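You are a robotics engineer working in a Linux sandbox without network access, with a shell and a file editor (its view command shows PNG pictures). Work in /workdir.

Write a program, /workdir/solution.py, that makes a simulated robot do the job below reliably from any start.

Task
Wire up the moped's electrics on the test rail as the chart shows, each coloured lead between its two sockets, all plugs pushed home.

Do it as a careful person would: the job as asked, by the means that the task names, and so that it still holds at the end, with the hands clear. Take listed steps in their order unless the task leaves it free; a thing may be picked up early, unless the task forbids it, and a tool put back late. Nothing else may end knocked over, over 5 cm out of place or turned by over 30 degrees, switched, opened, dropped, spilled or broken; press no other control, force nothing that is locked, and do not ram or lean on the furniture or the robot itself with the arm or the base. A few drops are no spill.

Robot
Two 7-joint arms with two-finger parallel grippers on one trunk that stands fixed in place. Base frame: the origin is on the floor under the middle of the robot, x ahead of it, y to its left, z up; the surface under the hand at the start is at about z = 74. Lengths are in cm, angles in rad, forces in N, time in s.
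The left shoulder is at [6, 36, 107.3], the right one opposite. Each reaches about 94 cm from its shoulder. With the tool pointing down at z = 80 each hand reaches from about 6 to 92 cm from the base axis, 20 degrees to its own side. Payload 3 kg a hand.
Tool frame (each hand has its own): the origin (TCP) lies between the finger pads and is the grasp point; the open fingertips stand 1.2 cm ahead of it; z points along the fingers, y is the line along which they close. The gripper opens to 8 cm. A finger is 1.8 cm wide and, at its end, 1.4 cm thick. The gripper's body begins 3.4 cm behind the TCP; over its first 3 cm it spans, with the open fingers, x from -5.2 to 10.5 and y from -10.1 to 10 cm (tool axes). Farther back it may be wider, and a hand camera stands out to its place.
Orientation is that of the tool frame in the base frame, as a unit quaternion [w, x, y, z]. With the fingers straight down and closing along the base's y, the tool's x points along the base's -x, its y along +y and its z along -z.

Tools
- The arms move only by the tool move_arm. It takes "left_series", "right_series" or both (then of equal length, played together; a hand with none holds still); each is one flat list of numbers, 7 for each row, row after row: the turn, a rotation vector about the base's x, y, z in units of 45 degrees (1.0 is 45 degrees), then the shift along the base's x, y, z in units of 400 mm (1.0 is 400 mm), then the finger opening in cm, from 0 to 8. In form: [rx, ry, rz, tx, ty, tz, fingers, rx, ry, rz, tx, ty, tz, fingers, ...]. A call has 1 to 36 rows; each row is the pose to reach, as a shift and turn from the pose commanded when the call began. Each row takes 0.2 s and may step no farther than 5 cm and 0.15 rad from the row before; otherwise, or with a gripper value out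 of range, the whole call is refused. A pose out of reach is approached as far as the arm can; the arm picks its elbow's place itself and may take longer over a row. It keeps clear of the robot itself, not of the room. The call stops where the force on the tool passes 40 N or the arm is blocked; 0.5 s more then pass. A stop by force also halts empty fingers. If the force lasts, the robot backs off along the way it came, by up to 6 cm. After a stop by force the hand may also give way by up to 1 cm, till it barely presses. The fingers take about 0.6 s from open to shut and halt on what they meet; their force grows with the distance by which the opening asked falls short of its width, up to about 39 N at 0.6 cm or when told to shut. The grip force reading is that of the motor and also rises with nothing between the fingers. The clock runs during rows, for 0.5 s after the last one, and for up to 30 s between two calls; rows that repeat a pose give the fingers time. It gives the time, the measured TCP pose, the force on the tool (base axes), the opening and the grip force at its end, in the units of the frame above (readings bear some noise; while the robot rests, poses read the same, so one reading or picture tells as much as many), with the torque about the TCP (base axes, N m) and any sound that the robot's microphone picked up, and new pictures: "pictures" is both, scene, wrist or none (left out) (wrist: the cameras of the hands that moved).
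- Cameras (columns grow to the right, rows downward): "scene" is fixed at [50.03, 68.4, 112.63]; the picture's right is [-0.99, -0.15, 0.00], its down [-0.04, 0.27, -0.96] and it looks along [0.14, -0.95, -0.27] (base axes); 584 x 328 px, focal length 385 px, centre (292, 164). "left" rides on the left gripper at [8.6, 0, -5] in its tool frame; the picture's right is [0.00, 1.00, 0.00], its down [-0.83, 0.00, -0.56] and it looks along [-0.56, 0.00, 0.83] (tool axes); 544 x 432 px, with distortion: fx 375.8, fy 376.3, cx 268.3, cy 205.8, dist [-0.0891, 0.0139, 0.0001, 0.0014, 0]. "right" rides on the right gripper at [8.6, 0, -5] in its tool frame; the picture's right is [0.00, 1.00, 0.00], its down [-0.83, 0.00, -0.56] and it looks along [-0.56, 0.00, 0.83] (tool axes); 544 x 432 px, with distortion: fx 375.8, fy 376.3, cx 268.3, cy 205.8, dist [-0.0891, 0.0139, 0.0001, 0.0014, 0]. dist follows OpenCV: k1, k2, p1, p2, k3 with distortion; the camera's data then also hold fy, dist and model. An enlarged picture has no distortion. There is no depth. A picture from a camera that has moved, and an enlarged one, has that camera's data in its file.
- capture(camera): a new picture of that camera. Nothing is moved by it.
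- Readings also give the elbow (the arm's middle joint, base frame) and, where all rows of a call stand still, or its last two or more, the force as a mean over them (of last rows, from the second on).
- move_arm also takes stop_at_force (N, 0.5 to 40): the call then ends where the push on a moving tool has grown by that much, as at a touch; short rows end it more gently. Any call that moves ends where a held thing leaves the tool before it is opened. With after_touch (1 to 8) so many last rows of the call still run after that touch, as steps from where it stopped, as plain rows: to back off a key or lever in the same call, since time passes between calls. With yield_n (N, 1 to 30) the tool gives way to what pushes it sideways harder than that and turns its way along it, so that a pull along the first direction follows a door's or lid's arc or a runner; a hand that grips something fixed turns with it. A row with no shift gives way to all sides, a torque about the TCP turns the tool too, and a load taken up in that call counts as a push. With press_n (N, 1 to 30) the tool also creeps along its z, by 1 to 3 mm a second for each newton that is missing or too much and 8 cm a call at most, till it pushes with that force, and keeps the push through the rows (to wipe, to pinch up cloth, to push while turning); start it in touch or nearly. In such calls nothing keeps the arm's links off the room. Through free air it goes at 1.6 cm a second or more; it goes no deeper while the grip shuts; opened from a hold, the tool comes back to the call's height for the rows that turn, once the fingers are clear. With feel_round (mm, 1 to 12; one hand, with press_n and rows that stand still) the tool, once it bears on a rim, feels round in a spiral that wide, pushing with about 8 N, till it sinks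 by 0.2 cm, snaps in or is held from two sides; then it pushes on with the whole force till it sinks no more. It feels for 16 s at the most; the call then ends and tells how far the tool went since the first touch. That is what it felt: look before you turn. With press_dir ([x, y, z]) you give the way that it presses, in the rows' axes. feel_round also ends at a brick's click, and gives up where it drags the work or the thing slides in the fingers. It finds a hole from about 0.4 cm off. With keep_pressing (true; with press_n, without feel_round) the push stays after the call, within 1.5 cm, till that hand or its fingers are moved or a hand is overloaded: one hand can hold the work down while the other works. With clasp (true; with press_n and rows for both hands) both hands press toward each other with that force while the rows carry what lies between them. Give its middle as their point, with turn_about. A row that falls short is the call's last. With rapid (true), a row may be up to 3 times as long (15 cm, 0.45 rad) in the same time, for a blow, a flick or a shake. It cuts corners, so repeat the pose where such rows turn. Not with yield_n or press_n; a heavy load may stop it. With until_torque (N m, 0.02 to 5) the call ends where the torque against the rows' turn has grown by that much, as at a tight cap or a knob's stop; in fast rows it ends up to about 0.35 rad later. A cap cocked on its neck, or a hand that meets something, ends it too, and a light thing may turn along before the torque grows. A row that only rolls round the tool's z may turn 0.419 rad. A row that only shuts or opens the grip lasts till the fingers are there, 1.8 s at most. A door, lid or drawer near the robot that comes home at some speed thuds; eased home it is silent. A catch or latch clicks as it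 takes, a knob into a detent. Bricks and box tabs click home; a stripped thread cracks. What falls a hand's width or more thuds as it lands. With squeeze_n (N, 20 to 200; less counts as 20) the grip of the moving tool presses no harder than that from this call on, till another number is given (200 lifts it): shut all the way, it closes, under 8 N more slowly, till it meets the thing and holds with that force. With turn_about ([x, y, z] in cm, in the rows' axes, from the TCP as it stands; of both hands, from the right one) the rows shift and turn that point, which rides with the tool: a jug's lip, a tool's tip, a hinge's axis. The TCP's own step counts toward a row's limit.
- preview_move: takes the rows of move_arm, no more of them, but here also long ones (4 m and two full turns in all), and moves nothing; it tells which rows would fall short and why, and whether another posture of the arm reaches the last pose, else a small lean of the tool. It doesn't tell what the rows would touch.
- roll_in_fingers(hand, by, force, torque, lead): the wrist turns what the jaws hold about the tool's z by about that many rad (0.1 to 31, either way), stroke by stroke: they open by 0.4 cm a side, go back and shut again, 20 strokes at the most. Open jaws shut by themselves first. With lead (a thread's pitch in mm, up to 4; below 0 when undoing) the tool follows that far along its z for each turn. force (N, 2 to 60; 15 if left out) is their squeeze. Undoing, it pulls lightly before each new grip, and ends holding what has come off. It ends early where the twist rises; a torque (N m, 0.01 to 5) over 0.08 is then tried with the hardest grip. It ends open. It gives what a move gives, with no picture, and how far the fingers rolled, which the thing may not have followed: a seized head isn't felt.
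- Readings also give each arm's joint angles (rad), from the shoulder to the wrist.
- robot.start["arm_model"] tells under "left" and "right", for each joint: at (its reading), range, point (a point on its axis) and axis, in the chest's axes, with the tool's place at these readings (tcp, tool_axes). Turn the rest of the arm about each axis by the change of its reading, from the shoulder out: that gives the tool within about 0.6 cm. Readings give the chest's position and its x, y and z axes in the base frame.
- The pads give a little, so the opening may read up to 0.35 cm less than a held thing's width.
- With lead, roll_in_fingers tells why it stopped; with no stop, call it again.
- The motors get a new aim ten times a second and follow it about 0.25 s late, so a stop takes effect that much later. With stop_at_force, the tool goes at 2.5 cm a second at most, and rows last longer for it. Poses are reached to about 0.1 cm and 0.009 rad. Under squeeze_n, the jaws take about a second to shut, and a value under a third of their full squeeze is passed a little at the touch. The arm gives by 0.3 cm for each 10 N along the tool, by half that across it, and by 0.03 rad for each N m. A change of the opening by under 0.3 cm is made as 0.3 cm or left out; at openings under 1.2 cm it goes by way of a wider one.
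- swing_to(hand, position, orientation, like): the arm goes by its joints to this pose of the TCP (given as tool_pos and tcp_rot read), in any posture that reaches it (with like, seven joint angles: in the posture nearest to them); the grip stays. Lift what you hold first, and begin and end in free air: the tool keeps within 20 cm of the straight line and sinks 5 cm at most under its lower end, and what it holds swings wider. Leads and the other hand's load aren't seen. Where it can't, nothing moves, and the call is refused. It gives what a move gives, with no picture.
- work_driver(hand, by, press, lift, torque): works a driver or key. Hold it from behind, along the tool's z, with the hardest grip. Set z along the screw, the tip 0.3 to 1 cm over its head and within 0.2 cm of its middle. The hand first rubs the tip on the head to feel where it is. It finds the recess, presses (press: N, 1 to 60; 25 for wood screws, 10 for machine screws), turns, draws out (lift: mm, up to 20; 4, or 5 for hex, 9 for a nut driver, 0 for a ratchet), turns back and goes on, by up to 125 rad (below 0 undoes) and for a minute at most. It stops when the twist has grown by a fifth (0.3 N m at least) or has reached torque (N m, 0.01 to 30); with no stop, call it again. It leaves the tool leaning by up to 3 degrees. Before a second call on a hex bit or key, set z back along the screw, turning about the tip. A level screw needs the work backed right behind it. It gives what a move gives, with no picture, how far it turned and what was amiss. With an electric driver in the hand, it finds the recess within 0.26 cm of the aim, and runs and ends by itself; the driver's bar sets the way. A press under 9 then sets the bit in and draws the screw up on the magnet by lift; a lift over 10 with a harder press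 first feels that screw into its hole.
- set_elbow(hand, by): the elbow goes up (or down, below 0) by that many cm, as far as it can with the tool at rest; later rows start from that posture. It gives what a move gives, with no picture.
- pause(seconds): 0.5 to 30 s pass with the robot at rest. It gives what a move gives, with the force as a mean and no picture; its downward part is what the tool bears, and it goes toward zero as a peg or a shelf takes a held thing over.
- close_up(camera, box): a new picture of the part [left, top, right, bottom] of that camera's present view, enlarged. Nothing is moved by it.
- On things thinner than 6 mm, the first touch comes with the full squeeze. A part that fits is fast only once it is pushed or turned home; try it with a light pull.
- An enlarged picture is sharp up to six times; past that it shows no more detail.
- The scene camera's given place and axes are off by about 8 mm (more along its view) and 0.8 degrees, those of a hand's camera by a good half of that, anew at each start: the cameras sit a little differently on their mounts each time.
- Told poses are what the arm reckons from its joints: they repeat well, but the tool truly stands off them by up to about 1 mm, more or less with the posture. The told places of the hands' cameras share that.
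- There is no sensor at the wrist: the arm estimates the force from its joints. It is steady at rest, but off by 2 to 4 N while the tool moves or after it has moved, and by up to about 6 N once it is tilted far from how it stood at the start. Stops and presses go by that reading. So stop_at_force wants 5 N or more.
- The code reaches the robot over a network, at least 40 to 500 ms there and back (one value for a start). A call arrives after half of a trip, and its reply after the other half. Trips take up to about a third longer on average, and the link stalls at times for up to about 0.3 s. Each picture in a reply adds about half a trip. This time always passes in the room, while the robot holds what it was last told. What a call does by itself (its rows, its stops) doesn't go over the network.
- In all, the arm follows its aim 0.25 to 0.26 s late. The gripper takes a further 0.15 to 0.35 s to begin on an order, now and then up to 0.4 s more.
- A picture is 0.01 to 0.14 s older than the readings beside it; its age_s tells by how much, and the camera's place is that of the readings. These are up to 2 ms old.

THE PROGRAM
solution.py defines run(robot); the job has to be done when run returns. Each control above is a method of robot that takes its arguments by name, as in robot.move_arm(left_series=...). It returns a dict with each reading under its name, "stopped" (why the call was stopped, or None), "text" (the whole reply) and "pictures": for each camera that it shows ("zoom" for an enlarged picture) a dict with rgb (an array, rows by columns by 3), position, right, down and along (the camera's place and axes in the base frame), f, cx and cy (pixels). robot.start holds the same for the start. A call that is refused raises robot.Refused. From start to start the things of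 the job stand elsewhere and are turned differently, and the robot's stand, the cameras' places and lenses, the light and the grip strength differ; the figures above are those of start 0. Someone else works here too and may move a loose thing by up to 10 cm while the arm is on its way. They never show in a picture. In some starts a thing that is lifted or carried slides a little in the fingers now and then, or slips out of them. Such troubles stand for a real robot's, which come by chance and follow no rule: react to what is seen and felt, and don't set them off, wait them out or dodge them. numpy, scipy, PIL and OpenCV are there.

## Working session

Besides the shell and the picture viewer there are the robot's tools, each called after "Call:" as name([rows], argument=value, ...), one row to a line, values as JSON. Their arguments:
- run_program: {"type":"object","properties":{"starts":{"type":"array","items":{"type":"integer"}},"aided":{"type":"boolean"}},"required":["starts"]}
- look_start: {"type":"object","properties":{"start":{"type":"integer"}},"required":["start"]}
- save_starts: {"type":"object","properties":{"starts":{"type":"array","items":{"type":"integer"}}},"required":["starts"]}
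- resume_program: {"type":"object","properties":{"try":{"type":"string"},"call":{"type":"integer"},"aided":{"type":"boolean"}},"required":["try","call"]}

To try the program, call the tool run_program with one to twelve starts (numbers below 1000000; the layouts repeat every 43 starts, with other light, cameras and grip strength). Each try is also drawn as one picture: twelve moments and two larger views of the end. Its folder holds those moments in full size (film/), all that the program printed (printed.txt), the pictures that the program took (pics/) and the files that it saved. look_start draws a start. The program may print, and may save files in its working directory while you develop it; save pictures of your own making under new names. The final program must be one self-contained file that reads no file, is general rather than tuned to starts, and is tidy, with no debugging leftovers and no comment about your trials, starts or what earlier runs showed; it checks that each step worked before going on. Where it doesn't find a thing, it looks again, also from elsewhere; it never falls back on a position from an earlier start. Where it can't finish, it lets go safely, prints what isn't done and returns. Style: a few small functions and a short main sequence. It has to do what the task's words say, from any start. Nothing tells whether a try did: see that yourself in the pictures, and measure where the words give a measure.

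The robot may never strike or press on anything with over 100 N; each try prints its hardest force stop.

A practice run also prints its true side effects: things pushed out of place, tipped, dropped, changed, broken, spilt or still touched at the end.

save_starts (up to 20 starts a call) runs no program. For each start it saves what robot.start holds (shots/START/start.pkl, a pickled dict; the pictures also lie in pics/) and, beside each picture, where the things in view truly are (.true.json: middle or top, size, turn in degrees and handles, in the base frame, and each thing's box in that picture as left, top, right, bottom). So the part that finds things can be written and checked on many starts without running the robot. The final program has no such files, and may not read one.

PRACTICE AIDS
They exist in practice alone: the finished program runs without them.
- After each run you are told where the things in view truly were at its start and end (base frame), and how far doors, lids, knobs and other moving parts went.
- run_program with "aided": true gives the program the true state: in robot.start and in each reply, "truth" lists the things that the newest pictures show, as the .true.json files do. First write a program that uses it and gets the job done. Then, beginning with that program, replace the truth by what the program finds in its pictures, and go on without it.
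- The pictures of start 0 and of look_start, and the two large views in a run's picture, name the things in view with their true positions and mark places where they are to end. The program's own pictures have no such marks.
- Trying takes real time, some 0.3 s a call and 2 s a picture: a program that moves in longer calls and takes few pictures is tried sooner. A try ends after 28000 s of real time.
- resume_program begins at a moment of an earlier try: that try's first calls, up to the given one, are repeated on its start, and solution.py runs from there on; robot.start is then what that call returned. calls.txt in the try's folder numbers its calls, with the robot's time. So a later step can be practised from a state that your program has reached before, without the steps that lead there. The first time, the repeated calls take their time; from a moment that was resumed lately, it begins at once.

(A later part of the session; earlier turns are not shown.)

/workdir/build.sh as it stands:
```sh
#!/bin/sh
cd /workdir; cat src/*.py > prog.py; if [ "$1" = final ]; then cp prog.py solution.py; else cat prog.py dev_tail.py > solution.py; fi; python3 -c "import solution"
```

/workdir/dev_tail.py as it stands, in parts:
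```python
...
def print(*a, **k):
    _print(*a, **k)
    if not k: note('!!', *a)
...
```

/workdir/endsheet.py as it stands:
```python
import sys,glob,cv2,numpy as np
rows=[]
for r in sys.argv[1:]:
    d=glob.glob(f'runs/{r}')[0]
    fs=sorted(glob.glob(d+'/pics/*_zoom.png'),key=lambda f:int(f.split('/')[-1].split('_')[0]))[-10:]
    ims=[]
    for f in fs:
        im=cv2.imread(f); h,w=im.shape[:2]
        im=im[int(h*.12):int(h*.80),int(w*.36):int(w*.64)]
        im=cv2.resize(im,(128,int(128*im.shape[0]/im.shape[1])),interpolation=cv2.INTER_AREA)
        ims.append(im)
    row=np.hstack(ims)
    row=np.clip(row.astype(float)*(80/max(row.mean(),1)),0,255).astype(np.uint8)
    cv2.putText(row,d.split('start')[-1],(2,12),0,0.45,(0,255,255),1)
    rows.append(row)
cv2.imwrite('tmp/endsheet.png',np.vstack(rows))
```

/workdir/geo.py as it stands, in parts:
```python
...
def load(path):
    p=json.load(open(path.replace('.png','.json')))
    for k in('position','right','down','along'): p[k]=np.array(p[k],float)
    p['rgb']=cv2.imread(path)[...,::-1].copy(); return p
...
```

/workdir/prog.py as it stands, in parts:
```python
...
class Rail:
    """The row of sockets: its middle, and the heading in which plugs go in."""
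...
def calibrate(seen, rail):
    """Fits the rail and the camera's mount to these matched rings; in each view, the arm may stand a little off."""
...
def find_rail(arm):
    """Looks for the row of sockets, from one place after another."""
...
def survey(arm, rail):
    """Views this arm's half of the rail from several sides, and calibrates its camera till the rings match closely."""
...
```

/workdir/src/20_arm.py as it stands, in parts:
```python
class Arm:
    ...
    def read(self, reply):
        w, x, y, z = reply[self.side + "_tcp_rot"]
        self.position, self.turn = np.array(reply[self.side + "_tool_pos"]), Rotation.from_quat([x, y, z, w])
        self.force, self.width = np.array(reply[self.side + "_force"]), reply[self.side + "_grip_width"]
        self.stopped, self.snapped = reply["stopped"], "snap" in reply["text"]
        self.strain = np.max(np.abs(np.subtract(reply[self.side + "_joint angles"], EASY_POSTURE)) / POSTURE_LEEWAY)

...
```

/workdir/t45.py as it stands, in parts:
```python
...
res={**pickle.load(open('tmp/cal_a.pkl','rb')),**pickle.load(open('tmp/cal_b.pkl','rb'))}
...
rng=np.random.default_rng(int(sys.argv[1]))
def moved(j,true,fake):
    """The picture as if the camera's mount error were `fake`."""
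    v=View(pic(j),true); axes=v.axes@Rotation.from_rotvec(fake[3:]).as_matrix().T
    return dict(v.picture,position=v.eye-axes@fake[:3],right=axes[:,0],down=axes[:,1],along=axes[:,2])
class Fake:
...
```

```bash
cd /workdir && cat > t46.py <<'E'
src=open('t45.py').read().split('bad=0')[0]
exec(src)
run='034_start2003'; P=load(run); first=[n for n,c,j in P if c=='right' and n>0][0]
LP=[j for n,c,j in P if 0<n<first]
fakes=[np.r_[-0.16,-0.16,-2.4,-.007,-.002,.014],np.r_[1.02,.89,-1.64,-.001,.003,-.007],np.r_[.26,.76,-2.19,.002,-.01,.005],np.r_[-.28,.63,-1.3,-.01,.005,.009],np.r_[-.41,-.71,.92,.011,.007,.002]]+[rng.normal(size=6)*sd*2 for _ in range(25)]
for f in fakes:
    try:
        rail=find_rail(Fake('left',[moved(j,res[run,'left'][3:],f) for j in LP[:-5]]))
        a=Fake('left',[moved(j,res[run,'left'][3:],f) for j in LP[-5:]]); survey(a,rail)
        print(f[:3],rail.middle[:2],a.rail.middle[:2])
    except Trouble as t: print(f[:3],t)
print(calibrate([],Rail([75,0,78],0))[0].middle)
E
python3 t46.py 3
```

```text
sd [0.29 0.26 0.53] [4.73 4.94 5.04] max [0.88 0.65 1.38 0.01 0.01 0.01]
[-0.16 -0.16 -2.4 ] [74.53 -9.73] [ 74.55 -10.03]
[ 1.02  0.89 -1.64] [ 73.06 -10.87] [ 74.53 -10.05]
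[ 0.26  0.76 -2.19] [73.58 -9.61] [ 74.54 -10.03]
[-0.28  0.63 -1.3 ] [72.96 -9.88] [ 74.54 -10.03]
[-0.41 -0.71  0.92] [ 76.37 -10.31] [ 74.53 -10.03]
[ 1.2  -1.34  0.45] [ 76.28 -11.3 ] [ 74.54 -10.05]
[-1.19 -0.12 -0.92] [76.97 -9.02] [ 74.54 -10.03]
[-0.17 -0.35 -1.12] [ 74.9  -10.06] [ 74.54 -10.04]
[ 0.56 -0.1   0.03] [ 75.64 -10.94] [ 74.53 -10.04]
[-0.11  0.28  2.06] [ 73.79 -10.18] [ 74.53 -10.03]
[-0.52 -0.15  0.94] [75.1  -9.85] [ 74.53 -10.03]
[-1.66  0.54 -1.02] [72.72 -8.4 ] [ 74.54 -10.02]
[-0.26 -0.57  0.03] [ 75.43 -10.68] [ 74.53 -10.03]
[ 0.11  0.58 -0.22] [ 73.03 -10.41] [ 74.53 -10.04]
[-0.13 -0.41  0.24] [ 73.64 -10.36] [ 74.53 -10.03]
[-0.96  0.03 -1.03] [75.02 -8.01] [ 74.54 -10.02]
[ 0.42  0.61 -2.3 ] [73.34 -9.67] [ 74.54 -10.04]
[ 0.94 -0.63  0.38] [ 74.82 -11.8 ] [ 74.53 -10.05]
[-0.22 -0.9   1.79] [ 76.5  -11.18] [ 74.53 -10.03]
[ 0.21 -0.34 -0.85] [ 74.53 -10.73] [ 74.53 -10.04]
[-0.35 -0.17  0.24] [75.09 -9.06] [ 74.53 -10.03]
[-0.    0.64  0.81] [ 73.57 -10.  ] [ 74.53 -10.03]
[-0.14  0.43 -0.85] [73.98 -9.82] [ 74.54 -10.03]
[0.13 1.34 1.6 ] [73.14 -9.29] [ 74.52 -10.04]
[-0.36  0.28 -2.43] [74.92 -9.84] [ 74.53 -10.04]
[-0.58 -0.42  0.05] [ 75.59 -10.58] [ 74.53 -10.03]
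[0.45 0.08 1.88] [ 74.64 -11.3 ] [ 74.52 -10.05]
[-0.11 -0.43  1.6 ] [ 75.5  -10.06] [ 74.53 -10.04]
[ 0.29 -0.37 -0.99] [ 75.45 -11.5 ] [ 74.54 -10.04]
[-0.33 -0.62 -1.42] [ 75.95 -10.14] [ 74.54 -10.03]
[75.  0. 78.]
```

```bash
cd /workdir && ./build.sh final && cp solution.py old/final_candidate_5.py && md5sum solution.py && awk 'length>120' solution.py | wc -l
```

```text
b16472d384f9a858f8d9eabca55bce10  solution.py
0
```

Call:
run_program(starts=[2045,2016,2022,2023,2024,2025,2026,2027,2028,2029,2030,2031])

```text
start 2045: the program ran to its end; ended at 920 s after 571 calls; force stops 1, the hardest at 45 N; side effects: none; picture: runs/036_start2045/film.png
truly, at the start (base frame, cm): blue lead middle [56.3, 9.0, 74.3]; blue plug middle [66.5, 13.2, 74.6], turned -80.0 degrees; blue plug middle [67.3, 8.4, 74.6], turned -80.0 degrees; yellow lead middle [57.2, -21.3, 74.3]; yellow plug middle [67.5, -17.2, 74.6], turned -81.0 degrees; yellow plug middle [68.2, -21.9, 74.6], turned -81.0 degrees; green lead middle [60.2, 0.5, 74.3]; green plug middle [71.0, 3.2, 74.6], turned -89.0 degrees; green plug middle [71.1, -1.6, 74.6], turned -89.0 degrees; white lead middle [61.6, -36.6, 74.3]; white plug middle [71.7, -32.0, 74.6], turned -78.0 degrees; white plug middle [72.6, -36.7, 74.6], turned -78.0 degrees; red lead middle [62.7, -14.4, 74.3]; red plug middle [72.9, -10.9, 74.6], turned -79.0 degrees; red plug middle [73.8, -15.7, 74.6], turned -79.0 degrees; new bush middle [59.5, 38.0, 75.2], turned -90.0 degrees
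truly, at the end (base frame, cm): blue lead middle [68.0, 11.7, 76.1]; blue plug middle [78.4, 13.4, 78.0], turned -90.0 degrees; blue plug middle [78.4, 8.2, 78.0], turned -90.0 degrees; yellow lead middle [68.1, -2.8, 76.0]; yellow plug middle [78.4, 3.0, 78.0], turned -90.0 degrees; yellow plug middle [78.4, -7.4, 78.0], turned -90.0 degrees; green lead middle [68.0, -7.5, 76.1]; green plug middle [78.4, -2.2, 78.0], turned -90.0 degrees; green plug middle [78.4, -12.6, 78.0], turned -90.0 degrees; white lead middle [68.0, -22.9, 76.0]; white plug middle [78.5, -17.8, 78.0], turned -90.0 degrees; white plug middle [78.5, -28.2, 78.0], turned -90.0 degrees; red lead middle [68.1, -28.3, 76.1]; red plug middle [78.5, -23.0, 78.0], turned -90.0 degrees; red plug middle [78.5, -33.4, 78.0], turned -90.0 degrees; new bush middle [59.5, 44.0, 75.2], turned -90.0 degrees
All ten plugs are home.

start 2016: the program ran to its end; ended at 1111 s after 654 calls; force stops 1, the hardest at 40 N; side effects: none; picture: runs/036_start2016/film.png
truly, at the start (base frame, cm): blue lead middle [54.8, 24.3, 74.3]; blue plug middle [65.8, 23.1, 74.6], turned -108.0 degrees; blue plug middle [64.3, 18.6, 74.6], turned -108.0 degrees; yellow lead middle [60.7, -9.8, 74.5]; yellow plug middle [71.5, -6.9, 74.6], turned -87.0 degrees; yellow plug middle [71.4, -11.8, 74.6], turned -88.0 degrees; green lead middle [55.9, 15.4, 74.3]; green plug middle [66.1, 11.1, 74.6], turned -126.0 degrees; green plug middle [63.3, 7.2, 74.6], turned -126.0 degrees; white lead middle [52.3, -19.1, 74.3]; white plug middle [63.2, -16.8, 74.6], turned -91.0 degrees; white plug middle [63.1, -21.6, 74.6], turned -91.0 degrees; red lead middle [59.2, -5.4, 74.3]; red plug middle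 [67.6, 1.7, 74.6], turned -62.0 degrees; red plug middle [69.2, -1.2, 74.6], turned -55.0 degrees; wiring chart middle [90.7, -9.3, 95.8], turned -86.0 degrees
truly, at the end (base frame, cm): blue lead middle [62.9, 20.8, 76.1]; blue plug middle [73.4, 23.4, 78.0], turned -90.0 degrees; blue plug middle [73.4, 18.2, 78.0], turned -90.0 degrees; yellow lead middle [63.1, 8.8, 76.4]; yellow plug middle [73.4, 13.0, 78.0], turned -90.0 degrees; green lead middle [63.0, 2.7, 76.1]; green plug middle [73.4, 7.8, 78.0], turned -90.0 degrees; green plug middle [73.4, -2.6, 78.0], turned -90.0 degrees; white lead middle [63.0, -12.9, 76.0]; white plug middle [73.4, -7.8, 78.0], turned -90.0 degrees; white plug middle [73.5, -18.2, 78.0], turned -90.0 degrees; red lead middle [63.1, -18.8, 76.1]; red plug middle [73.5, -13.0, 78.0], turned -90.0 degrees; red plug middle [73.5, -23.4, 78.0], turned -90.0 degrees; new bush middle [54.5, 48.0, 75.2], turned -90.0 degrees; new bush middle [54.5, 54.0, 75.2], turned -90.0 degrees
All ten plugs are home.

start 2022: the program ran to its end; ended at 1038 s after 549 calls; force stops 0; side effects: none; picture: runs/036_start2022/film.png
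truly, at the start (base frame, cm): blue lead middle [61.0, 22.2, 74.3]; blue plug middle [72.1, 22.5, 74.6], turned -101.0 degrees; blue plug middle [71.2, 17.8, 74.6], turned -101.0 degrees; yellow lead middle [55.8, -8.9, 74.3]; yellow plug middle [66.8, -10.1, 74.6], turned -106.0 degrees; yellow plug middle [65.3, -14.6, 74.6], turned -110.0 degrees; green lead middle [60.8, 4.2, 74.3]; green plug middle [68.6, 12.1, 74.6], turned -56.0 degrees; green plug middle [71.2, 8.1, 74.6], turned -59.0 degrees; white lead middle [58.9, -24.9, 74.3]; white plug middle [69.1, -20.5, 74.6], turned -80.0 degrees; white plug middle [70.0, -25.2, 74.6], turned -80.0 degrees; red lead middle [59.5, -2.1, 74.4]; red plug middle [70.8, -1.0, 74.6], turned -89.0 degrees; red plug middle [69.6, -5.3, 74.6], turned -95.0 degrees; new bush middle [54.5, 48.0, 75.2], turned -90.0 degrees
truly, at the end (base frame, cm): blue lead middle [63.0, 21.9, 76.0]; blue plug middle [73.4, 23.4, 78.0], turned -90.0 degrees; blue plug middle [73.4, 18.2, 78.0], turned -90.0 degrees; yellow lead middle [63.0, 8.0, 76.1]; yellow plug middle [73.4, 13.0, 78.0], turned -90.0 degrees; yellow plug middle [73.4, 2.6, 78.0], turned -90.0 degrees; green lead middle [63.0, 2.6, 76.1]; green plug middle [73.4, 7.8, 78.0], turned -90.0 degrees; green plug middle [73.4, -2.6, 78.0], turned -90.0 degrees; white lead middle [63.0, -12.9, 76.0]; white plug middle [73.4, -7.8, 78.0], turned -90.0 degrees; white plug middle [73.4, -18.2, 78.0], turned -90.0 degrees; red lead middle [63.1, -18.6, 76.1]; red plug middle [73.4, -13.0, 78.0], turned -90.0 degrees; red plug middle [73.4, -23.4, 78.0], turned -90.0 degrees; new bush middle [54.5, 48.0, 75.2], turned -90.0 degrees
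All ten plugs are home.

start 2023: the program ran to its end; ended at 1450 s after 886 calls; force stops 0; side effects: none; picture: runs/036_start2023/film.png
truly, at the start (base frame, cm): blue lead middle [54.3, 24.2, 74.3]; blue plug middle [65.2, 26.3, 74.6], turned -91.0 degrees; blue plug middle [65.1, 21.5, 74.6], turned -91.0 degrees; yellow lead middle [55.7, -15.7, 74.5]; yellow plug middle [64.5, -8.9, 74.6], turned -64.0 degrees; yellow plug middle [66.4, -13.3, 74.6], turned -65.0 degrees; green lead middle [51.9, 2.3, 74.3]; green plug middle [60.1, 9.8, 74.6], turned -60.0 degrees; green plug middle [62.5, 5.6, 74.6], turned -60.0 degrees; white lead middle [53.6, -17.6, 74.4]; white plug middle [65.1, -19.2, 74.7], turned -107.0 degrees; white plug middle [62.4, -23.4, 74.6], turned -108.0 degrees; red lead middle [60.8, -10.6, 74.3]; red plug middle [69.8, -4.2, 74.6], turned -67.0 degrees; red plug middle [71.7, -8.7, 74.6], turned -68.0 degrees; wiring chart middle [89.2, 7.3, 95.8], turned -90.0 degrees
truly, at the end (base frame, cm): blue lead middle [62.9, 20.9, 76.1]; blue plug middle [73.4, 23.4, 78.0], turned -90.0 degrees; blue plug middle [73.4, 18.2, 78.0], turned -90.0 degrees; yellow lead middle [64.0, 6.7, 76.5]; yellow plug middle [73.4, 2.6, 78.0], turned -90.0 degrees; yellow plug middle [73.4, 13.0, 78.0], turned 90.0 degrees; green lead middle [63.0, 2.7, 76.0]; green plug middle [73.4, 7.8, 78.0], turned -90.0 degrees; green plug middle [73.4, -2.6, 78.0], turned -90.0 degrees; white lead middle [64.2, -13.4, 76.7]; white plug middle [73.4, -18.2, 78.0], turned -90.0 degrees; white plug middle [73.5, -7.8, 78.0], turned -90.0 degrees; red lead middle [63.0, -18.2, 76.5]; red plug middle [73.5, -13.0, 78.0], turned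 -90.0 degrees; red plug middle [73.5, -23.4, 78.0], turned -90.0 degrees; new bush middle [54.5, 48.0, 75.2], turned -90.0 degrees
Setback: the white plug sits badly in the fingers
Setback: the fingers came down on something
Setback: the fingers shut to 0.00 cm, which is not what they came for
All ten plugs are home.

start 2024: the program ran to its end; ended at 1277 s after 804 calls; force stops 0; side effects: none; picture: runs/036_start2024/film.png
truly, at the start (base frame, cm): blue lead middle [61.1, 20.3, 74.4]; blue plug middle [71.3, 24.8, 74.6], turned -78.0 degrees; blue plug middle [72.2, 20.2, 74.6], turned -79.0 degrees; yellow lead middle [54.4, -5.7, 74.4]; yellow plug middle [65.3, -8.2, 74.6], turned -110.0 degrees; yellow plug middle [63.2, -11.9, 74.6], turned -117.0 degrees; green lead middle [57.0, 14.7, 74.4]; green plug middle [67.8, 13.0, 74.6], turned -109.0 degrees; green plug middle [66.3, 8.6, 74.6], turned -112.0 degrees; white lead middle [53.7, -18.2, 74.3]; white plug middle [64.4, -20.9, 74.6], turned -117.0 degrees; white plug middle [62.3, -25.1, 74.6], turned -117.0 degrees; red lead middle [61.1, -7.6, 74.3]; red plug middle [72.1, -8.1, 74.6], turned -106.0 degrees; red plug middle [70.9, -12.8, 74.6], turned -105.0 degrees; new bush middle [54.5, 48.0, 75.2], turned -90.0 degrees
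truly, at the end (base frame, cm): blue lead middle [62.9, 20.2, 76.1]; blue plug middle [73.4, 23.4, 78.0], turned -90.0 degrees; blue plug middle [73.4, 18.2, 78.0], turned -90.0 degrees; yellow lead middle [63.3, 9.3, 76.0]; yellow plug middle [73.4, 13.0, 78.0], turned -90.0 degrees; yellow plug middle [73.4, 2.6, 78.0], turned -90.0 degrees; green lead middle [63.1, 2.9, 76.0]; green plug middle [73.4, 7.8, 78.0], turned -90.0 degrees; green plug middle [73.4, -2.6, 78.0], turned -90.0 degrees; white lead middle [63.1, -12.9, 76.0]; white plug middle [73.5, -7.8, 78.0], turned -90.0 degrees; white plug middle [73.4, -18.2, 78.0], turned -90.0 degrees; red lead middle [64.0, -17.9, 76.2]; red plug middle [73.5, -23.4, 78.0], turned -90.0 degrees; red plug middle [73.5, -13.0, 78.0], turned -90.0 degrees; new bush middle [54.5, 48.0, 75.2], turned -90.0 degrees
Setback: the left hand did not get to its place (it fell short)
All ten plugs are home.

start 2025: the program ran to its end; ended at 886 s after 546 calls; force stops 0; side effects: none; picture: runs/036_start2025/film.png
truly, at the start (base frame, cm): blue lead middle [56.3, 23.2, 74.3]; blue plug middle [66.5, 27.3, 74.6], turned -81.0 degrees; blue plug middle [67.3, 22.6, 74.6], turned -81.0 degrees; yellow lead middle [60.0, -7.4, 74.3]; yellow plug middle [71.0, -6.8, 74.6], turned -100.0 degrees; yellow plug middle [70.2, -11.6, 74.6], turned -99.0 degrees; green lead middle [49.8, 5.0, 74.4]; green plug middle [60.8, 4.8, 74.7], turned -104.0 degrees; green plug middle [59.8, 0.1, 74.6], turned -104.0 degrees; white lead middle [53.3, -19.9, 74.3]; white plug middle [64.3, -21.0, 74.6], turned -108.0 degrees; white plug middle [62.8, -25.6, 74.6], turned -108.0 degrees; red lead middle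 [59.7, 4.7, 74.3]; red plug middle [70.5, 6.9, 74.6], turned -91.0 degrees; red plug middle [70.4, 2.1, 74.6], turned -91.0 degrees
truly, at the end (base frame, cm): blue lead middle [62.9, 20.5, 76.1]; blue plug middle [73.4, 23.4, 78.0], turned -90.0 degrees; blue plug middle [73.4, 18.2, 78.0], turned -90.0 degrees; yellow lead middle [63.1, 8.5, 76.0]; yellow plug middle [73.4, 13.0, 78.0], turned -90.0 degrees; yellow plug middle [73.4, 2.6, 78.0], turned -90.0 degrees; green lead middle [63.1, 2.4, 76.0]; green plug middle [73.4, 7.8, 78.0], turned -90.0 degrees; green plug middle [73.4, -2.6, 78.0], turned -90.0 degrees; white lead middle [63.0, -13.1, 76.1]; white plug middle [73.4, -7.8, 78.0], turned -90.0 degrees; white plug middle [73.4, -18.2, 78.0], turned -90.0 degrees; red lead middle [63.0, -18.4, 76.1]; red plug middle [73.4, -13.0, 78.0], turned -90.0 degrees; red plug middle [73.4, -23.4, 78.0], turned -90.0 degrees; new bush middle [54.5, 48.0, 75.2], turned -90.0 degrees
All ten plugs are home.

start 2026: the program ran to its end; ended at 813 s after 553 calls; force stops 1, the hardest at 40 N; side effects: none; picture: runs/036_start2026/film.png
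truly, at the start (base frame, cm): blue lead middle [66.2, 28.8, 74.3]; blue plug middle [76.8, 32.1, 74.6], turned -85.0 degrees; blue plug middle [77.1, 27.4, 74.6], turned -85.0 degrees; yellow lead middle [60.5, -9.1, 74.3]; yellow plug middle [70.1, -4.2, 74.6], turned -75.0 degrees; yellow plug middle [71.8, -8.7, 74.6], turned -75.0 degrees; green lead middle [62.8, 21.2, 74.3]; green plug middle [73.5, 18.4, 74.6], turned -117.0 degrees; green plug middle [71.2, 14.1, 74.6], turned -117.0 degrees; white lead middle [60.2, -17.6, 74.3]; white plug middle [71.3, -16.3, 74.6], turned -95.0 degrees; white plug middle [70.6, -21.0, 74.6], turned -98.0 degrees; red lead middle [61.3, 3.5, 74.3]; red plug middle [72.2, 5.3, 74.6], turned -94.0 degrees; red plug middle [71.9, 0.5, 74.6], turned -94.0 degrees; wiring chart middle [96.7, 2.8, 95.8], turned -82.0 degrees
truly, at the end (base frame, cm): blue lead middle [68.0, 26.6, 76.1]; blue plug middle [78.4, 28.4, 78.0], turned -90.0 degrees; blue plug middle [78.4, 23.2, 78.0], turned -90.0 degrees; yellow lead middle [68.0, 13.0, 76.1]; yellow plug middle [78.4, 18.0, 78.0], turned -90.0 degrees; yellow plug middle [78.4, 7.6, 78.0], turned -90.0 degrees; green lead middle [68.0, 7.7, 76.1]; green plug middle [78.4, 12.8, 78.0], turned -90.0 degrees; green plug middle [78.4, 2.4, 78.0], turned -90.0 degrees; white lead middle [68.0, -7.8, 76.1]; white plug middle [78.4, -2.8, 78.0], turned -90.0 degrees; white plug middle [78.4, -13.2, 78.0], turned -90.0 degrees; red lead middle [68.1, -13.6, 76.1]; red plug middle [78.4, -8.0, 78.0], turned -90.0 degrees; red plug middle [78.5, -18.4, 78.0], turned -90.0 degrees; new bush middle [59.5, 53.0, 75.2], turned -90.0 degrees
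All ten plugs are home.

start 2027: the program ran to its end; ended at 1169 s after 598 calls; force stops 0; side effects: none; picture: runs/036_start2027/film.png
truly, at the start (base frame, cm): blue lead middle [64.2, 26.1, 74.3]; blue plug middle [75.3, 25.5, 74.6], turned -105.0 degrees; blue plug middle [74.0, 20.9, 74.6], turned -105.0 degrees; yellow lead middle [63.3, -11.4, 74.3]; yellow plug middle [74.3, -10.4, 74.6], turned -97.0 degrees; yellow plug middle [73.7, -15.2, 74.6], turned -97.0 degrees; green lead middle [57.3, 13.6, 74.3]; green plug middle [68.3, 12.0, 74.6], turned -111.0 degrees; green plug middle [66.5, 7.5, 74.6], turned -111.0 degrees; white lead middle [54.8, -23.7, 74.3]; white plug middle [64.5, -18.5, 74.6], turned -74.0 degrees; white plug middle [65.8, -23.1, 74.6], turned -74.0 degrees; red lead middle [66.1, 14.5, 74.4]; red plug middle [77.0, 12.7, 74.6], turned -112.0 degrees; red plug middle [75.2, 8.2, 74.6], turned -112.0 degrees; new bush middle [59.5, 48.0, 75.2], turned -90.0 degrees
truly, at the end (base frame, cm): blue lead middle [67.9, 20.5, 76.1]; blue plug middle [78.4, 23.4, 78.0], turned -90.0 degrees; blue plug middle [78.4, 18.2, 78.0], turned -90.0 degrees; yellow lead middle [68.0, 8.0, 76.1]; yellow plug middle [78.4, 13.0, 78.0], turned -90.0 degrees; yellow plug middle [78.4, 2.6, 78.0], turned -90.0 degrees; green lead middle [68.1, 2.6, 76.0]; green plug middle [78.4, 7.8, 78.0], turned -90.0 degrees; green plug middle [78.4, -2.6, 78.0], turned -90.0 degrees; white lead middle [68.0, -12.9, 76.0]; white plug middle [78.4, -7.8, 78.0], turned -90.0 degrees; white plug middle [78.4, -18.2, 78.0], turned -90.0 degrees; red lead middle [70.7, -16.3, 77.7]; red plug middle [78.4, -13.0, 78.0], turned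 90.0 degrees; red plug middle [78.4, -23.4, 78.0], turned 90.0 degrees; new bush middle [59.5, 48.0, 75.2], turned -90.0 degrees
All ten plugs are home.

start 2028: the program ran to its end; ended at 1141 s after 696 calls; force stops 0; side effects: none; picture: runs/036_start2028/film.png
truly, at the start (base frame, cm): blue lead middle [51.6, 29.1, 74.3]; blue plug middle [62.2, 32.3, 74.6], turned -86.0 degrees; blue plug middle [62.6, 27.5, 74.6], turned -86.0 degrees; yellow lead middle [56.6, 3.2, 74.3]; yellow plug middle [67.6, 2.7, 74.6], turned -105.0 degrees; yellow plug middle [66.3, -1.9, 74.6], turned -105.0 degrees; green lead middle [58.3, 22.2, 74.3]; green plug middle [69.2, 24.0, 74.6], turned -94.0 degrees; green plug middle [68.9, 19.2, 74.6], turned -94.0 degrees; white lead middle [58.1, -18.0, 74.3]; white plug middle [67.7, -12.6, 74.6], turned -73.0 degrees; white plug middle [69.1, -17.2, 74.6], turned -73.0 degrees; red lead middle [55.4, 13.8, 74.3]; red plug middle [66.3, 15.0, 74.6], turned -96.0 degrees; red plug middle [65.8, 10.2, 74.6], turned -96.0 degrees; new bush middle [54.5, 58.0, 75.2], turned -90.0 degrees
truly, at the end (base frame, cm): blue lead middle [63.0, 31.8, 76.1]; blue plug middle [73.4, 33.4, 78.0], turned -90.0 degrees; blue plug middle [73.4, 28.2, 78.0], turned -90.0 degrees; yellow lead middle [63.1, 18.5, 76.0]; yellow plug middle [73.4, 23.0, 78.0], turned -90.0 degrees; yellow plug middle [73.4, 12.6, 78.0], turned -90.0 degrees; green lead middle [63.0, 12.5, 76.0]; green plug middle [73.4, 17.8, 78.0], turned -90.0 degrees; green plug middle [73.4, 7.4, 78.0], turned -90.0 degrees; white lead middle [63.0, -3.1, 76.1]; white plug middle [73.4, 2.2, 78.0], turned -90.0 degrees; white plug middle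 [73.4, -8.2, 78.0], turned -90.0 degrees; red lead middle [63.0, -8.4, 76.2]; red plug middle [73.4, -3.0, 78.0], turned -90.0 degrees; red plug middle [73.4, -13.4, 78.0], turned -90.0 degrees
Setback: the blue plug did not go into SPARK
All ten plugs are home.

start 2029: the program ran to its end; ended at 982 s after 599 calls; force stops 0; side effects: none; picture: runs/036_start2029/film.png
truly, at the start (base frame, cm): blue lead middle [54.2, 29.5, 74.3]; blue plug middle [64.7, 26.1, 74.6], turned -121.0 degrees; blue plug middle [62.3, 22.0, 74.6], turned -120.0 degrees; yellow lead middle [56.5, -12.2, 74.3]; yellow plug middle [65.2, -5.4, 74.6], turned -65.0 degrees; yellow plug middle [67.2, -9.8, 74.6], turned -65.0 degrees; green lead middle [51.3, 10.9, 74.3]; green plug middle [61.3, 15.6, 74.6], turned -77.0 degrees; green plug middle [62.3, 10.9, 74.6], turned -77.0 degrees; white lead middle [58.9, -19.6, 74.3]; white plug middle [69.0, -15.2, 74.6], turned -79.0 degrees; white plug middle [70.0, -19.9, 74.6], turned -79.0 degrees; red lead middle [59.2, 5.1, 74.3]; red plug middle [70.1, 6.9, 74.6], turned -93.0 degrees; red plug middle [69.8, 2.1, 74.6], turned -93.0 degrees; new bush middle [60.5, 53.0, 75.2], turned -90.0 degrees
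truly, at the end (base frame, cm): blue lead middle [62.9, 26.1, 76.1]; blue plug middle [73.4, 28.4, 78.0], turned -90.0 degrees; blue plug middle [73.4, 23.2, 78.0], turned -90.0 degrees; yellow lead middle [63.0, 13.0, 76.2]; yellow plug middle [73.4, 18.0, 78.0], turned -90.0 degrees; yellow plug middle [73.4, 7.6, 78.0], turned -90.0 degrees; green lead middle [63.1, 8.3, 76.0]; green plug middle [73.4, 12.8, 78.0], turned -90.0 degrees; green plug middle [73.4, 2.4, 78.0], turned -90.0 degrees; white lead middle [63.0, -7.9, 76.0]; white plug middle [73.4, -2.8, 78.0], turned -90.0 degrees; white plug middle [73.4, -13.2, 78.0], turned -90.0 degrees; red lead middle [63.1, -13.6, 76.1]; red plug middle [73.4, -8.0, 78.0], turned -90.0 degrees; red plug middle [73.4, -18.4, 78.0], turned -90.0 degrees; new bush middle [54.5, 53.0, 75.2], turned -90.0 degrees
Setback: the lead was caught or slipped away as it was lifted
All ten plugs are home.

start 2030: the program ran to its end; ended at 982 s after 579 calls; force stops 0; side effects: none; picture: runs/036_start2030/film.png
truly, at the start (base frame, cm): blue lead middle [53.2, 21.1, 74.3]; blue plug middle [64.3, 21.8, 74.6], turned -99.0 degrees; blue plug middle [63.5, 17.1, 74.6], turned -99.0 degrees; yellow lead middle [58.7, -14.3, 74.3]; yellow plug middle [68.3, -9.0, 74.6], turned -74.0 degrees; yellow plug middle [69.7, -13.6, 74.6], turned -73.0 degrees; green lead middle [60.2, 10.8, 74.3]; green plug middle [71.2, 10.7, 74.6], turned -103.0 degrees; green plug middle [70.1, 6.0, 74.6], turned -103.0 degrees; white lead middle [55.8, -18.2, 74.4]; white plug middle [66.3, -21.4, 74.6], turned -116.0 degrees; white plug middle [63.9, -26.0, 74.6], turned -123.0 degrees; red lead middle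 [58.3, 1.1, 74.3]; red plug middle [69.3, 2.0, 74.6], turned -98.0 degrees; red plug middle [68.6, -2.8, 74.6], turned -98.0 degrees; wiring chart middle [91.3, -8.9, 95.8], turned -84.0 degrees
truly, at the end (base frame, cm): blue lead middle [63.0, 21.7, 76.1]; blue plug middle [73.4, 23.4, 78.0], turned -90.0 degrees; blue plug middle [73.4, 18.2, 78.0], turned -90.0 degrees; yellow lead middle [63.0, 8.0, 76.1]; yellow plug middle [73.4, 13.0, 78.0], turned -90.0 degrees; yellow plug middle [73.4, 2.6, 78.0], turned -90.0 degrees; green lead middle [63.0, 2.7, 76.1]; green plug middle [73.4, 7.8, 78.0], turned -90.0 degrees; green plug middle [73.4, -2.6, 78.0], turned -90.0 degrees; white lead middle [63.1, -12.3, 76.0]; white plug middle [73.5, -7.8, 78.0], turned -90.0 degrees; white plug middle [73.5, -18.2, 78.0], turned -90.0 degrees; red lead middle [63.1, -18.7, 76.0]; red plug middle [73.4, -13.0, 78.0], turned -90.0 degrees; red plug middle [73.4, -23.4, 78.0], turned -90.0 degrees; new bush middle [54.5, 48.0, 75.2], turned -90.0 degrees
All ten plugs are home.

start 2031: the program ran to its end; ended at 901 s after 599 calls; force stops 1, the hardest at 40 N; side effects: none; picture: runs/036_start2031/film.png
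truly, at the start (base frame, cm): blue lead middle [60.1, 23.2, 74.3]; blue plug middle [71.1, 24.2, 74.6], turned -97.0 degrees; blue plug middle [70.5, 19.5, 74.6], turned -97.0 degrees; yellow lead middle [54.1, -7.6, 74.3]; yellow plug middle [65.0, -9.4, 74.6], turned -112.0 degrees; yellow plug middle [63.2, -13.9, 74.6], turned -112.0 degrees; green lead middle [60.2, 6.4, 74.4]; green plug middle [68.8, 13.2, 74.6], turned -64.0 degrees; green plug middle [70.9, 8.9, 74.6], turned -65.0 degrees; white lead middle [60.6, -27.0, 74.3]; white plug middle [70.2, -21.5, 74.6], turned -73.0 degrees; white plug middle [71.7, -26.1, 74.6], turned -73.0 degrees; red lead middle [57.9, 1.3, 74.3]; red plug middle [68.4, 4.4, 74.7], turned -86.0 degrees; red plug middle [68.8, -0.4, 74.6], turned -86.0 degrees
truly, at the end (base frame, cm): blue lead middle [62.9, 20.5, 76.1]; blue plug middle [73.4, 23.4, 78.0], turned -90.0 degrees; blue plug middle [73.4, 18.2, 78.0], turned -90.0 degrees; yellow lead middle [63.1, 8.7, 76.1]; yellow plug middle [73.4, 13.0, 78.0], turned -90.0 degrees; yellow plug middle [73.4, 2.6, 78.0], turned -90.0 degrees; green lead middle [63.1, 2.8, 76.0]; green plug middle [73.4, 7.8, 78.0], turned -90.0 degrees; green plug middle [73.4, -2.6, 78.0], turned -90.0 degrees; white lead middle [63.1, -12.8, 76.0]; white plug middle [73.4, -7.8, 78.0], turned -90.0 degrees; white plug middle [73.4, -18.2, 78.0], turned -90.0 degrees; red lead middle [63.1, -18.7, 76.1]; red plug middle [73.4, -13.0, 78.0], turned -90.0 degrees; red plug middle [73.4, -23.4, 78.0], turned -90.0 degrees; new bush middle [54.5, 48.0, 75.2], turned -90.0 degrees
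All ten plugs are home.
```

```bash
cd /workdir && python3 endsheet.py 036_start2045 036_start2016 036_start2023 036_start2027 036_start2028 && python3 - <<'E'
import glob,json,numpy as np,cv2
fs=sorted(glob.glob('runs/036_start2028/pics/*.json'),key=lambda f:int(f.split('/')[-1].split('_')[0]))
ims=[]
for f in fs[14:]:
    j=json.load(open(f))
    if j['position'][2]<100 and j['position'][1]>20:
        print(f.split('/')[-1][:-5],np.round(j['position'],2),np.round(j.get('along'),3))
        if 'zoom' in f and abs(j['position'][1]-28.2)<1.5:
            im=cv2.resize(cv2.imread(f[:-4]+'png'),(400,320)); cv2.putText(im,f.split('/')[-1][:-5],(4,16),0,0.6,(0,255,255),1); ims.append(im)
ims=ims[:12]; ims+=[ims[0]*0]*(-len(ims)%4)
cv2.imwrite('tmp/a.png',np.vstack([np.hstack(ims[i:i+4]) for i in range(0,len(ims),4)]))
E
```

```text
072_left [49.17 31.17 83.52] [ 0.828  0.069 -0.557]
086_zoom [60.36 33.33 79.18] [ 0.833  0.    -0.554]
089_zoom [60.33 33.28 78.28] [ 0.833  0.    -0.554]
101_zoom [63.16 33.26 92.97] [ 0.567 -0.004 -0.824]
122_left [53.4  34.12 87.24] [ 0.435 -0.352 -0.829]
155_left [48.65 40.06 83.42] [ 0.256 -0.791 -0.556]
168_zoom [60.32 28.1  79.14] [ 0.834  0.    -0.552]
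171_zoom [60.36 28.05 78.25] [ 0.834 -0.    -0.552]
181_zoom [59.79 28.14 85.85] [ 0.83  -0.001 -0.558]
195_zoom [60.1  28.13 85.62] [ 0.833 -0.003 -0.553]
214_zoom [60.4  28.17 79.22] [ 0.834  0.001 -0.552]
217_zoom [60.33 28.15 78.32] [ 0.833  0.    -0.553]
227_zoom [59.6  28.17 85.63] [ 0.826 -0.003 -0.564]
241_zoom [60.13 28.18 85.59] [ 0.832 -0.005 -0.554]
259_zoom [60.35 28.12 79.21] [ 0.832 -0.    -0.555]
262_zoom [60.37 28.14 78.37] [ 0.832  0.    -0.555]
271_zoom [60.54 28.02 79.37] [ 0.826  0.003 -0.563]
274_zoom [60.53 28.02 78.46] [ 0.826  0.003 -0.564]
282_zoom [60.52 28.08 79.36] [ 0.83   0.002 -0.558]
286_zoom [60.5  28.09 78.42] [ 0.83   0.002 -0.559]
318_left [48.2  35.99 83.46] [ 0.73  -0.397 -0.556]
330_zoom [60.31 28.12 79.21] [ 0.832  0.001 -0.555]
333_zoom [60.32 28.07 78.29] [ 0.832  0.001 -0.555]
343_zoom [63.28 28.1  93.04] [ 0.566 -0.001 -0.825]
664_zoom [60.43 22.99 79.13] [ 0.833 -0.003 -0.554]
667_zoom [60.44 22.99 78.28] [ 0.833 -0.003 -0.554]
677_zoom [63.27 22.97 92.93] [ 0.563 -0.    -0.826]
722_zoom [63.28 33.3  93.05] [ 0.564  0.002 -0.826]
725_zoom [63.3 28.1 92.9] [ 0.564  0.002 -0.826]
728_zoom [63.26 22.91 93.02] [ 0.564  0.002 -0.826]
```

View /workdir/tmp/endsheet.png

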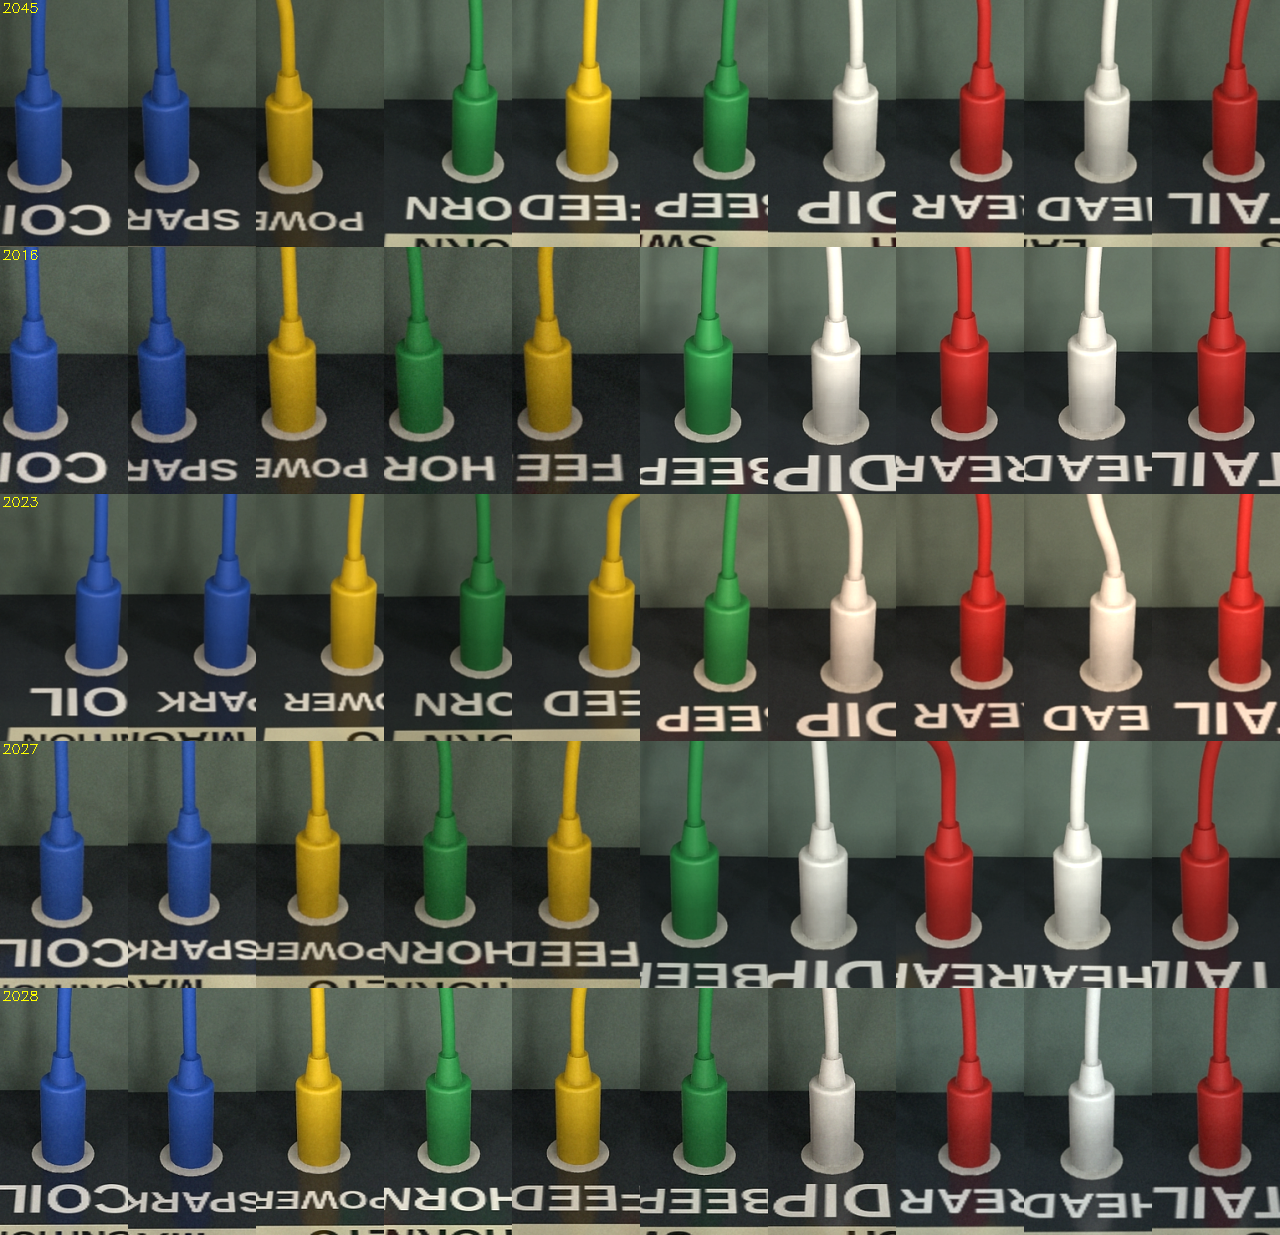

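View /workdir/tmp/a.png

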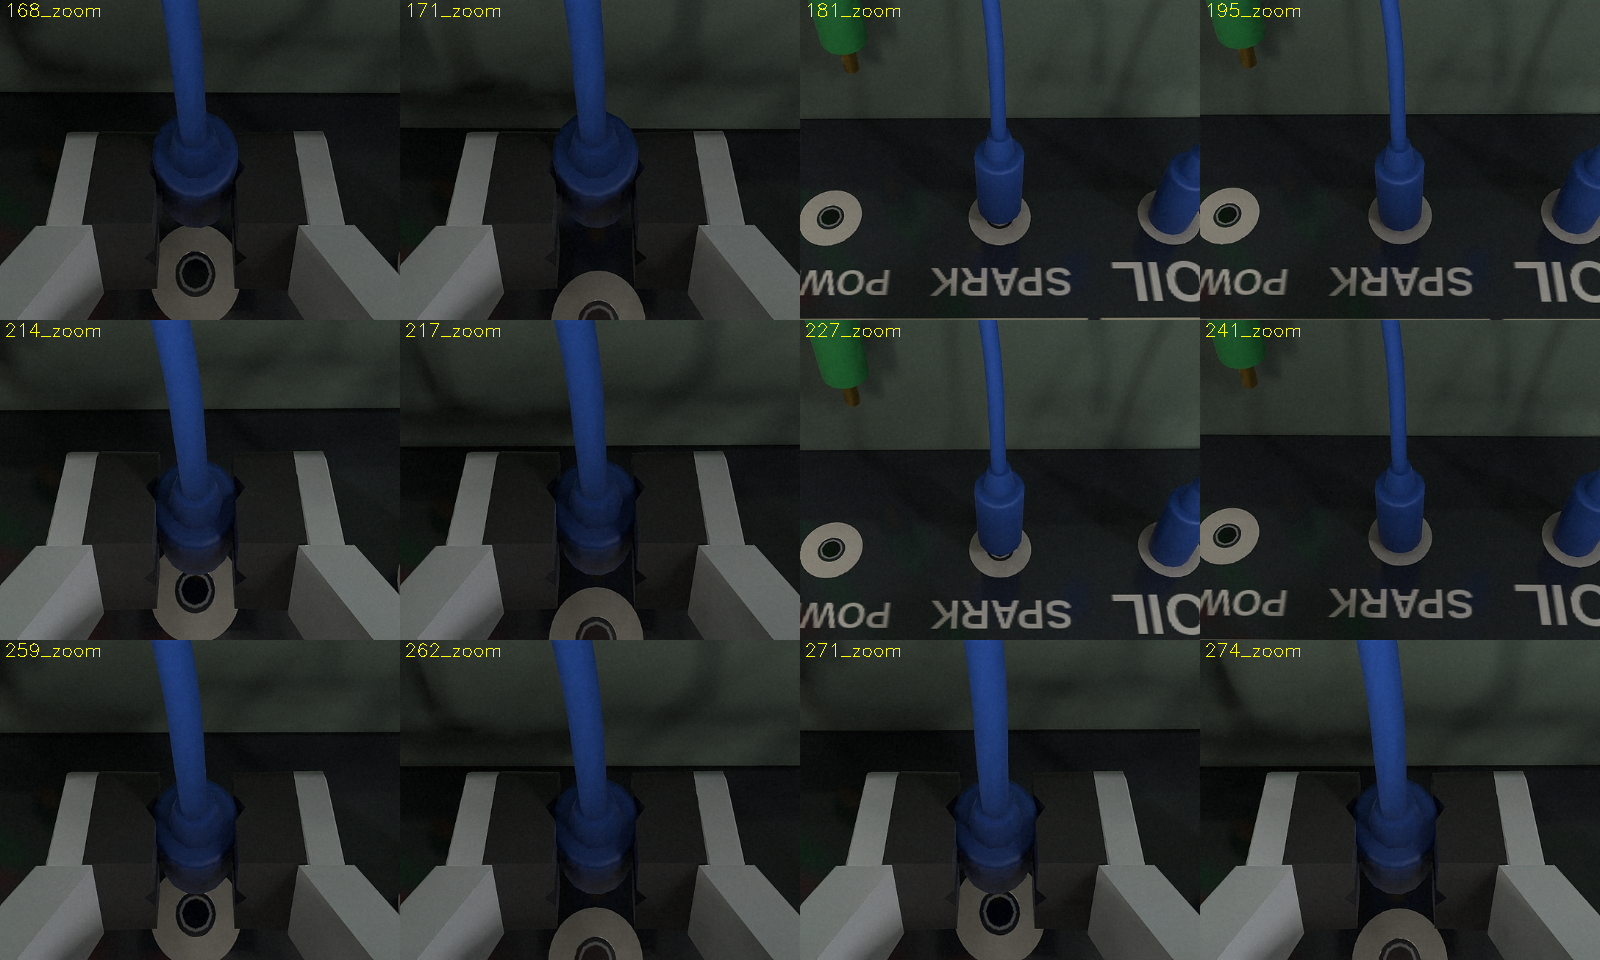

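```bash
cd /workdir && python3 - <<'E'
import glob,json,numpy as np
for d in sorted(glob.glob('runs/03[1-6]*')):
    hits=[]
    for f in glob.glob(d+'/pics/*_zoom.json'):
        j=json.load(open(f))
        if 82<j['position'][2]<92.3: hits.append((int(f.split('/')[-1].split('_')[0]),np.round(j['position'],1).tolist()))
    if hits: print(d,sorted(hits))
E
sed -n 150,176p runs/036_start2028/calls.txt | tr '\n' ';'
cat > solution.py <<'E'
def run(robot):
    s=robot.start
    print(s['left_tool_pos'],s['left_joint angles'],s['left_elbow']); print(s['text'][:500])
    print([j['range'] for j in s['arm_model']['left']['joints']] if 'arm_model' in s and 'joints' in s['arm_model']['left'] else str(s.get('arm_model'))[:700])
E
```

```text
runs/032_start1035 [(653, [62.6, 12.9, 91.9])]
runs/032_start1039 [(141, [60.6, 28.2, 85.9]), (154, [60.2, 28.1, 85.5]), (193, [59.8, 28.0, 86.0])]
runs/035_start2020 [(419, [67.1, 7.9, 90.7])]
runs/036_start2028 [(181, [59.8, 28.1, 85.8]), (195, [60.1, 28.1, 85.6]), (227, [59.6, 28.2, 85.6]), (241, [60.1, 28.2, 85.6])]
150 237.9 s pause;151 238.1 s close_up;152 239.7 s move_arm;153 240.9 s move_arm;154 243.1 s move_arm;155 244.7 s move_arm;156 246.0 s move_arm;157 247.0 s move_arm;158 248.2 s move_arm;159 249.1 s move_arm;160 250.3 s move_arm;161 253.5 s move_arm;162 254.4 s move_arm;163 255.7 s pause;164 256.0 s close_up;165 257.4 s move_arm;166 258.8 s move_arm;167 261.1 s move_arm;168 262.7 s move_arm;169 264.2 s move_arm;170 266.6 s move_arm;171 270.7 s move_arm;172 271.0 s preview_move;173 272.3 s move_arm;174 273.0 s preview_move;175 274.6 s move_arm;176 281.5 s move_arm;
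```

Call:
resume_program(try="036_start2028", call=149)

```text
start 2028: the program ran to its end; ended at 237 s after 0 calls; force stops 0; side effects: none; picture: runs/037_start2028/film.png
truly, at the start (base frame, cm): blue lead middle [51.6, 29.1, 74.3]; blue plug middle [62.2, 32.3, 74.6], turned -86.0 degrees; blue plug middle [62.6, 27.5, 74.6], turned -86.0 degrees; yellow lead middle [56.6, 3.2, 74.3]; yellow plug middle [67.6, 2.7, 74.6], turned -105.0 degrees; yellow plug middle [66.3, -1.9, 74.6], turned -105.0 degrees; green lead middle [58.3, 22.2, 74.3]; green plug middle [69.2, 24.0, 74.6], turned -94.0 degrees; green plug middle [68.9, 19.2, 74.6], turned -94.0 degrees; white lead middle [58.1, -18.0, 74.3]; white plug middle [67.7, -12.6, 74.6], turned -73.0 degrees; white plug middle [69.1, -17.2, 74.6], turned -73.0 degrees; red lead middle [55.4, 13.8, 74.3]; red plug middle [66.3, 15.0, 74.6], turned -96.0 degrees; red plug middle [65.8, 10.2, 74.6], turned -96.0 degrees; new bush middle [54.5, 58.0, 75.2], turned -90.0 degrees
truly, at the end (base frame, cm): blue lead middle [62.7, 32.0, 76.1]; blue plug middle [73.4, 33.4, 78.0], turned -90.0 degrees; blue plug middle [72.7, 28.2, 78.0], turned -90.0 degrees; yellow lead middle [56.6, 3.2, 74.3]; yellow plug middle [67.6, 2.7, 74.6], turned -105.0 degrees; yellow plug middle [66.3, -1.9, 74.6], turned -105.0 degrees; green lead middle [58.3, 22.2, 74.3]; green plug middle [69.2, 24.0, 74.7], turned -93.0 degrees; green plug middle [68.9, 19.2, 74.6], turned -94.0 degrees; white lead middle [58.1, -18.0, 74.3]; white plug middle [67.7, -12.6, 74.6], turned -73.0 degrees; white plug middle [69.1, -17.2, 74.6], turned -73.0 degrees; red lead middle [55.4, 13.8, 74.3]; red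 plug middle [66.3, 15.0, 74.6], turned -96.0 degrees; red plug middle [65.8, 10.2, 74.6], turned -96.0 degrees; wiring chart middle [92.8, 11.1, 95.8], turned -98.0 degrees
[69.54, 28.23, 84.29] [0.063, 0.824, 0.161, 1.395, 2.815, -0.574, -2.749] [34.6, 32.91, 122.82]
clock: 236.7
left_tool_pos: [69.54, 28.23, 84.29]
left_tcp_rot: [0.189, 0.001, 0.982, 0.001]
left_force: [-0.3, 0.3, 1.1]
left_torque: [0.09, 0.09, -0.17]
left_grip_width: 2.37
left_grip_force: 0.0
left_joint angles: [0.063, 0.824, 0.161, 1.395, 2.815, -0.574, -2.749]
left_elbow: [34.6, 32.91, 122.82]
left hand out of reach, approached as far as the arm can: row 1 (row 1: joint 5, 6 at its end (1 is at the shoulder); short by 1.5 cm and 0.122 rad)
right_tool_pos: [46.05, -45.99, 107.98]
right_tc
{'left': {'at': [0.02967, -0.44715, 0.01396, 2.41519, 0.00681, 1.17373, 0.03962], 'range': [[-2.86234, 2.86234], [-1.72788, 1.72788], [-2.86234, 2.86234], [0.10472, 3.03687], [-2.86234, 2.86234], [-0.57596, 3.12414], [-3.64774, 2.07694]], 'point': [[6.0, 36.0, 0.0], [6.0, 36.0, 0.0], [-7.66, 36.4, 28.49], [-0.23, 36.07, 32.06], [38.34, 34.49, 24.81], [38.34, 34.49, 24.81], [47.13, 34.14, 14.11]], 'axis': [[0.0, 0.0, -1.0], [0.0296, 0.9996, 0.0], [0.4323, -0.0128, -0.9017], [0.0421, 0.9991, 0.006], [-0.9214, 0.0365, 0.3868], [0.0395, 0.9992, -0.0003], [0.0002, 0.0002, 1.0]], 'slides': [False, False, False, False, False, False, False], 'tcp': [47.13, 34.13, 4.11], 'tool_axes': [[-1.0, -0.0001,
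```

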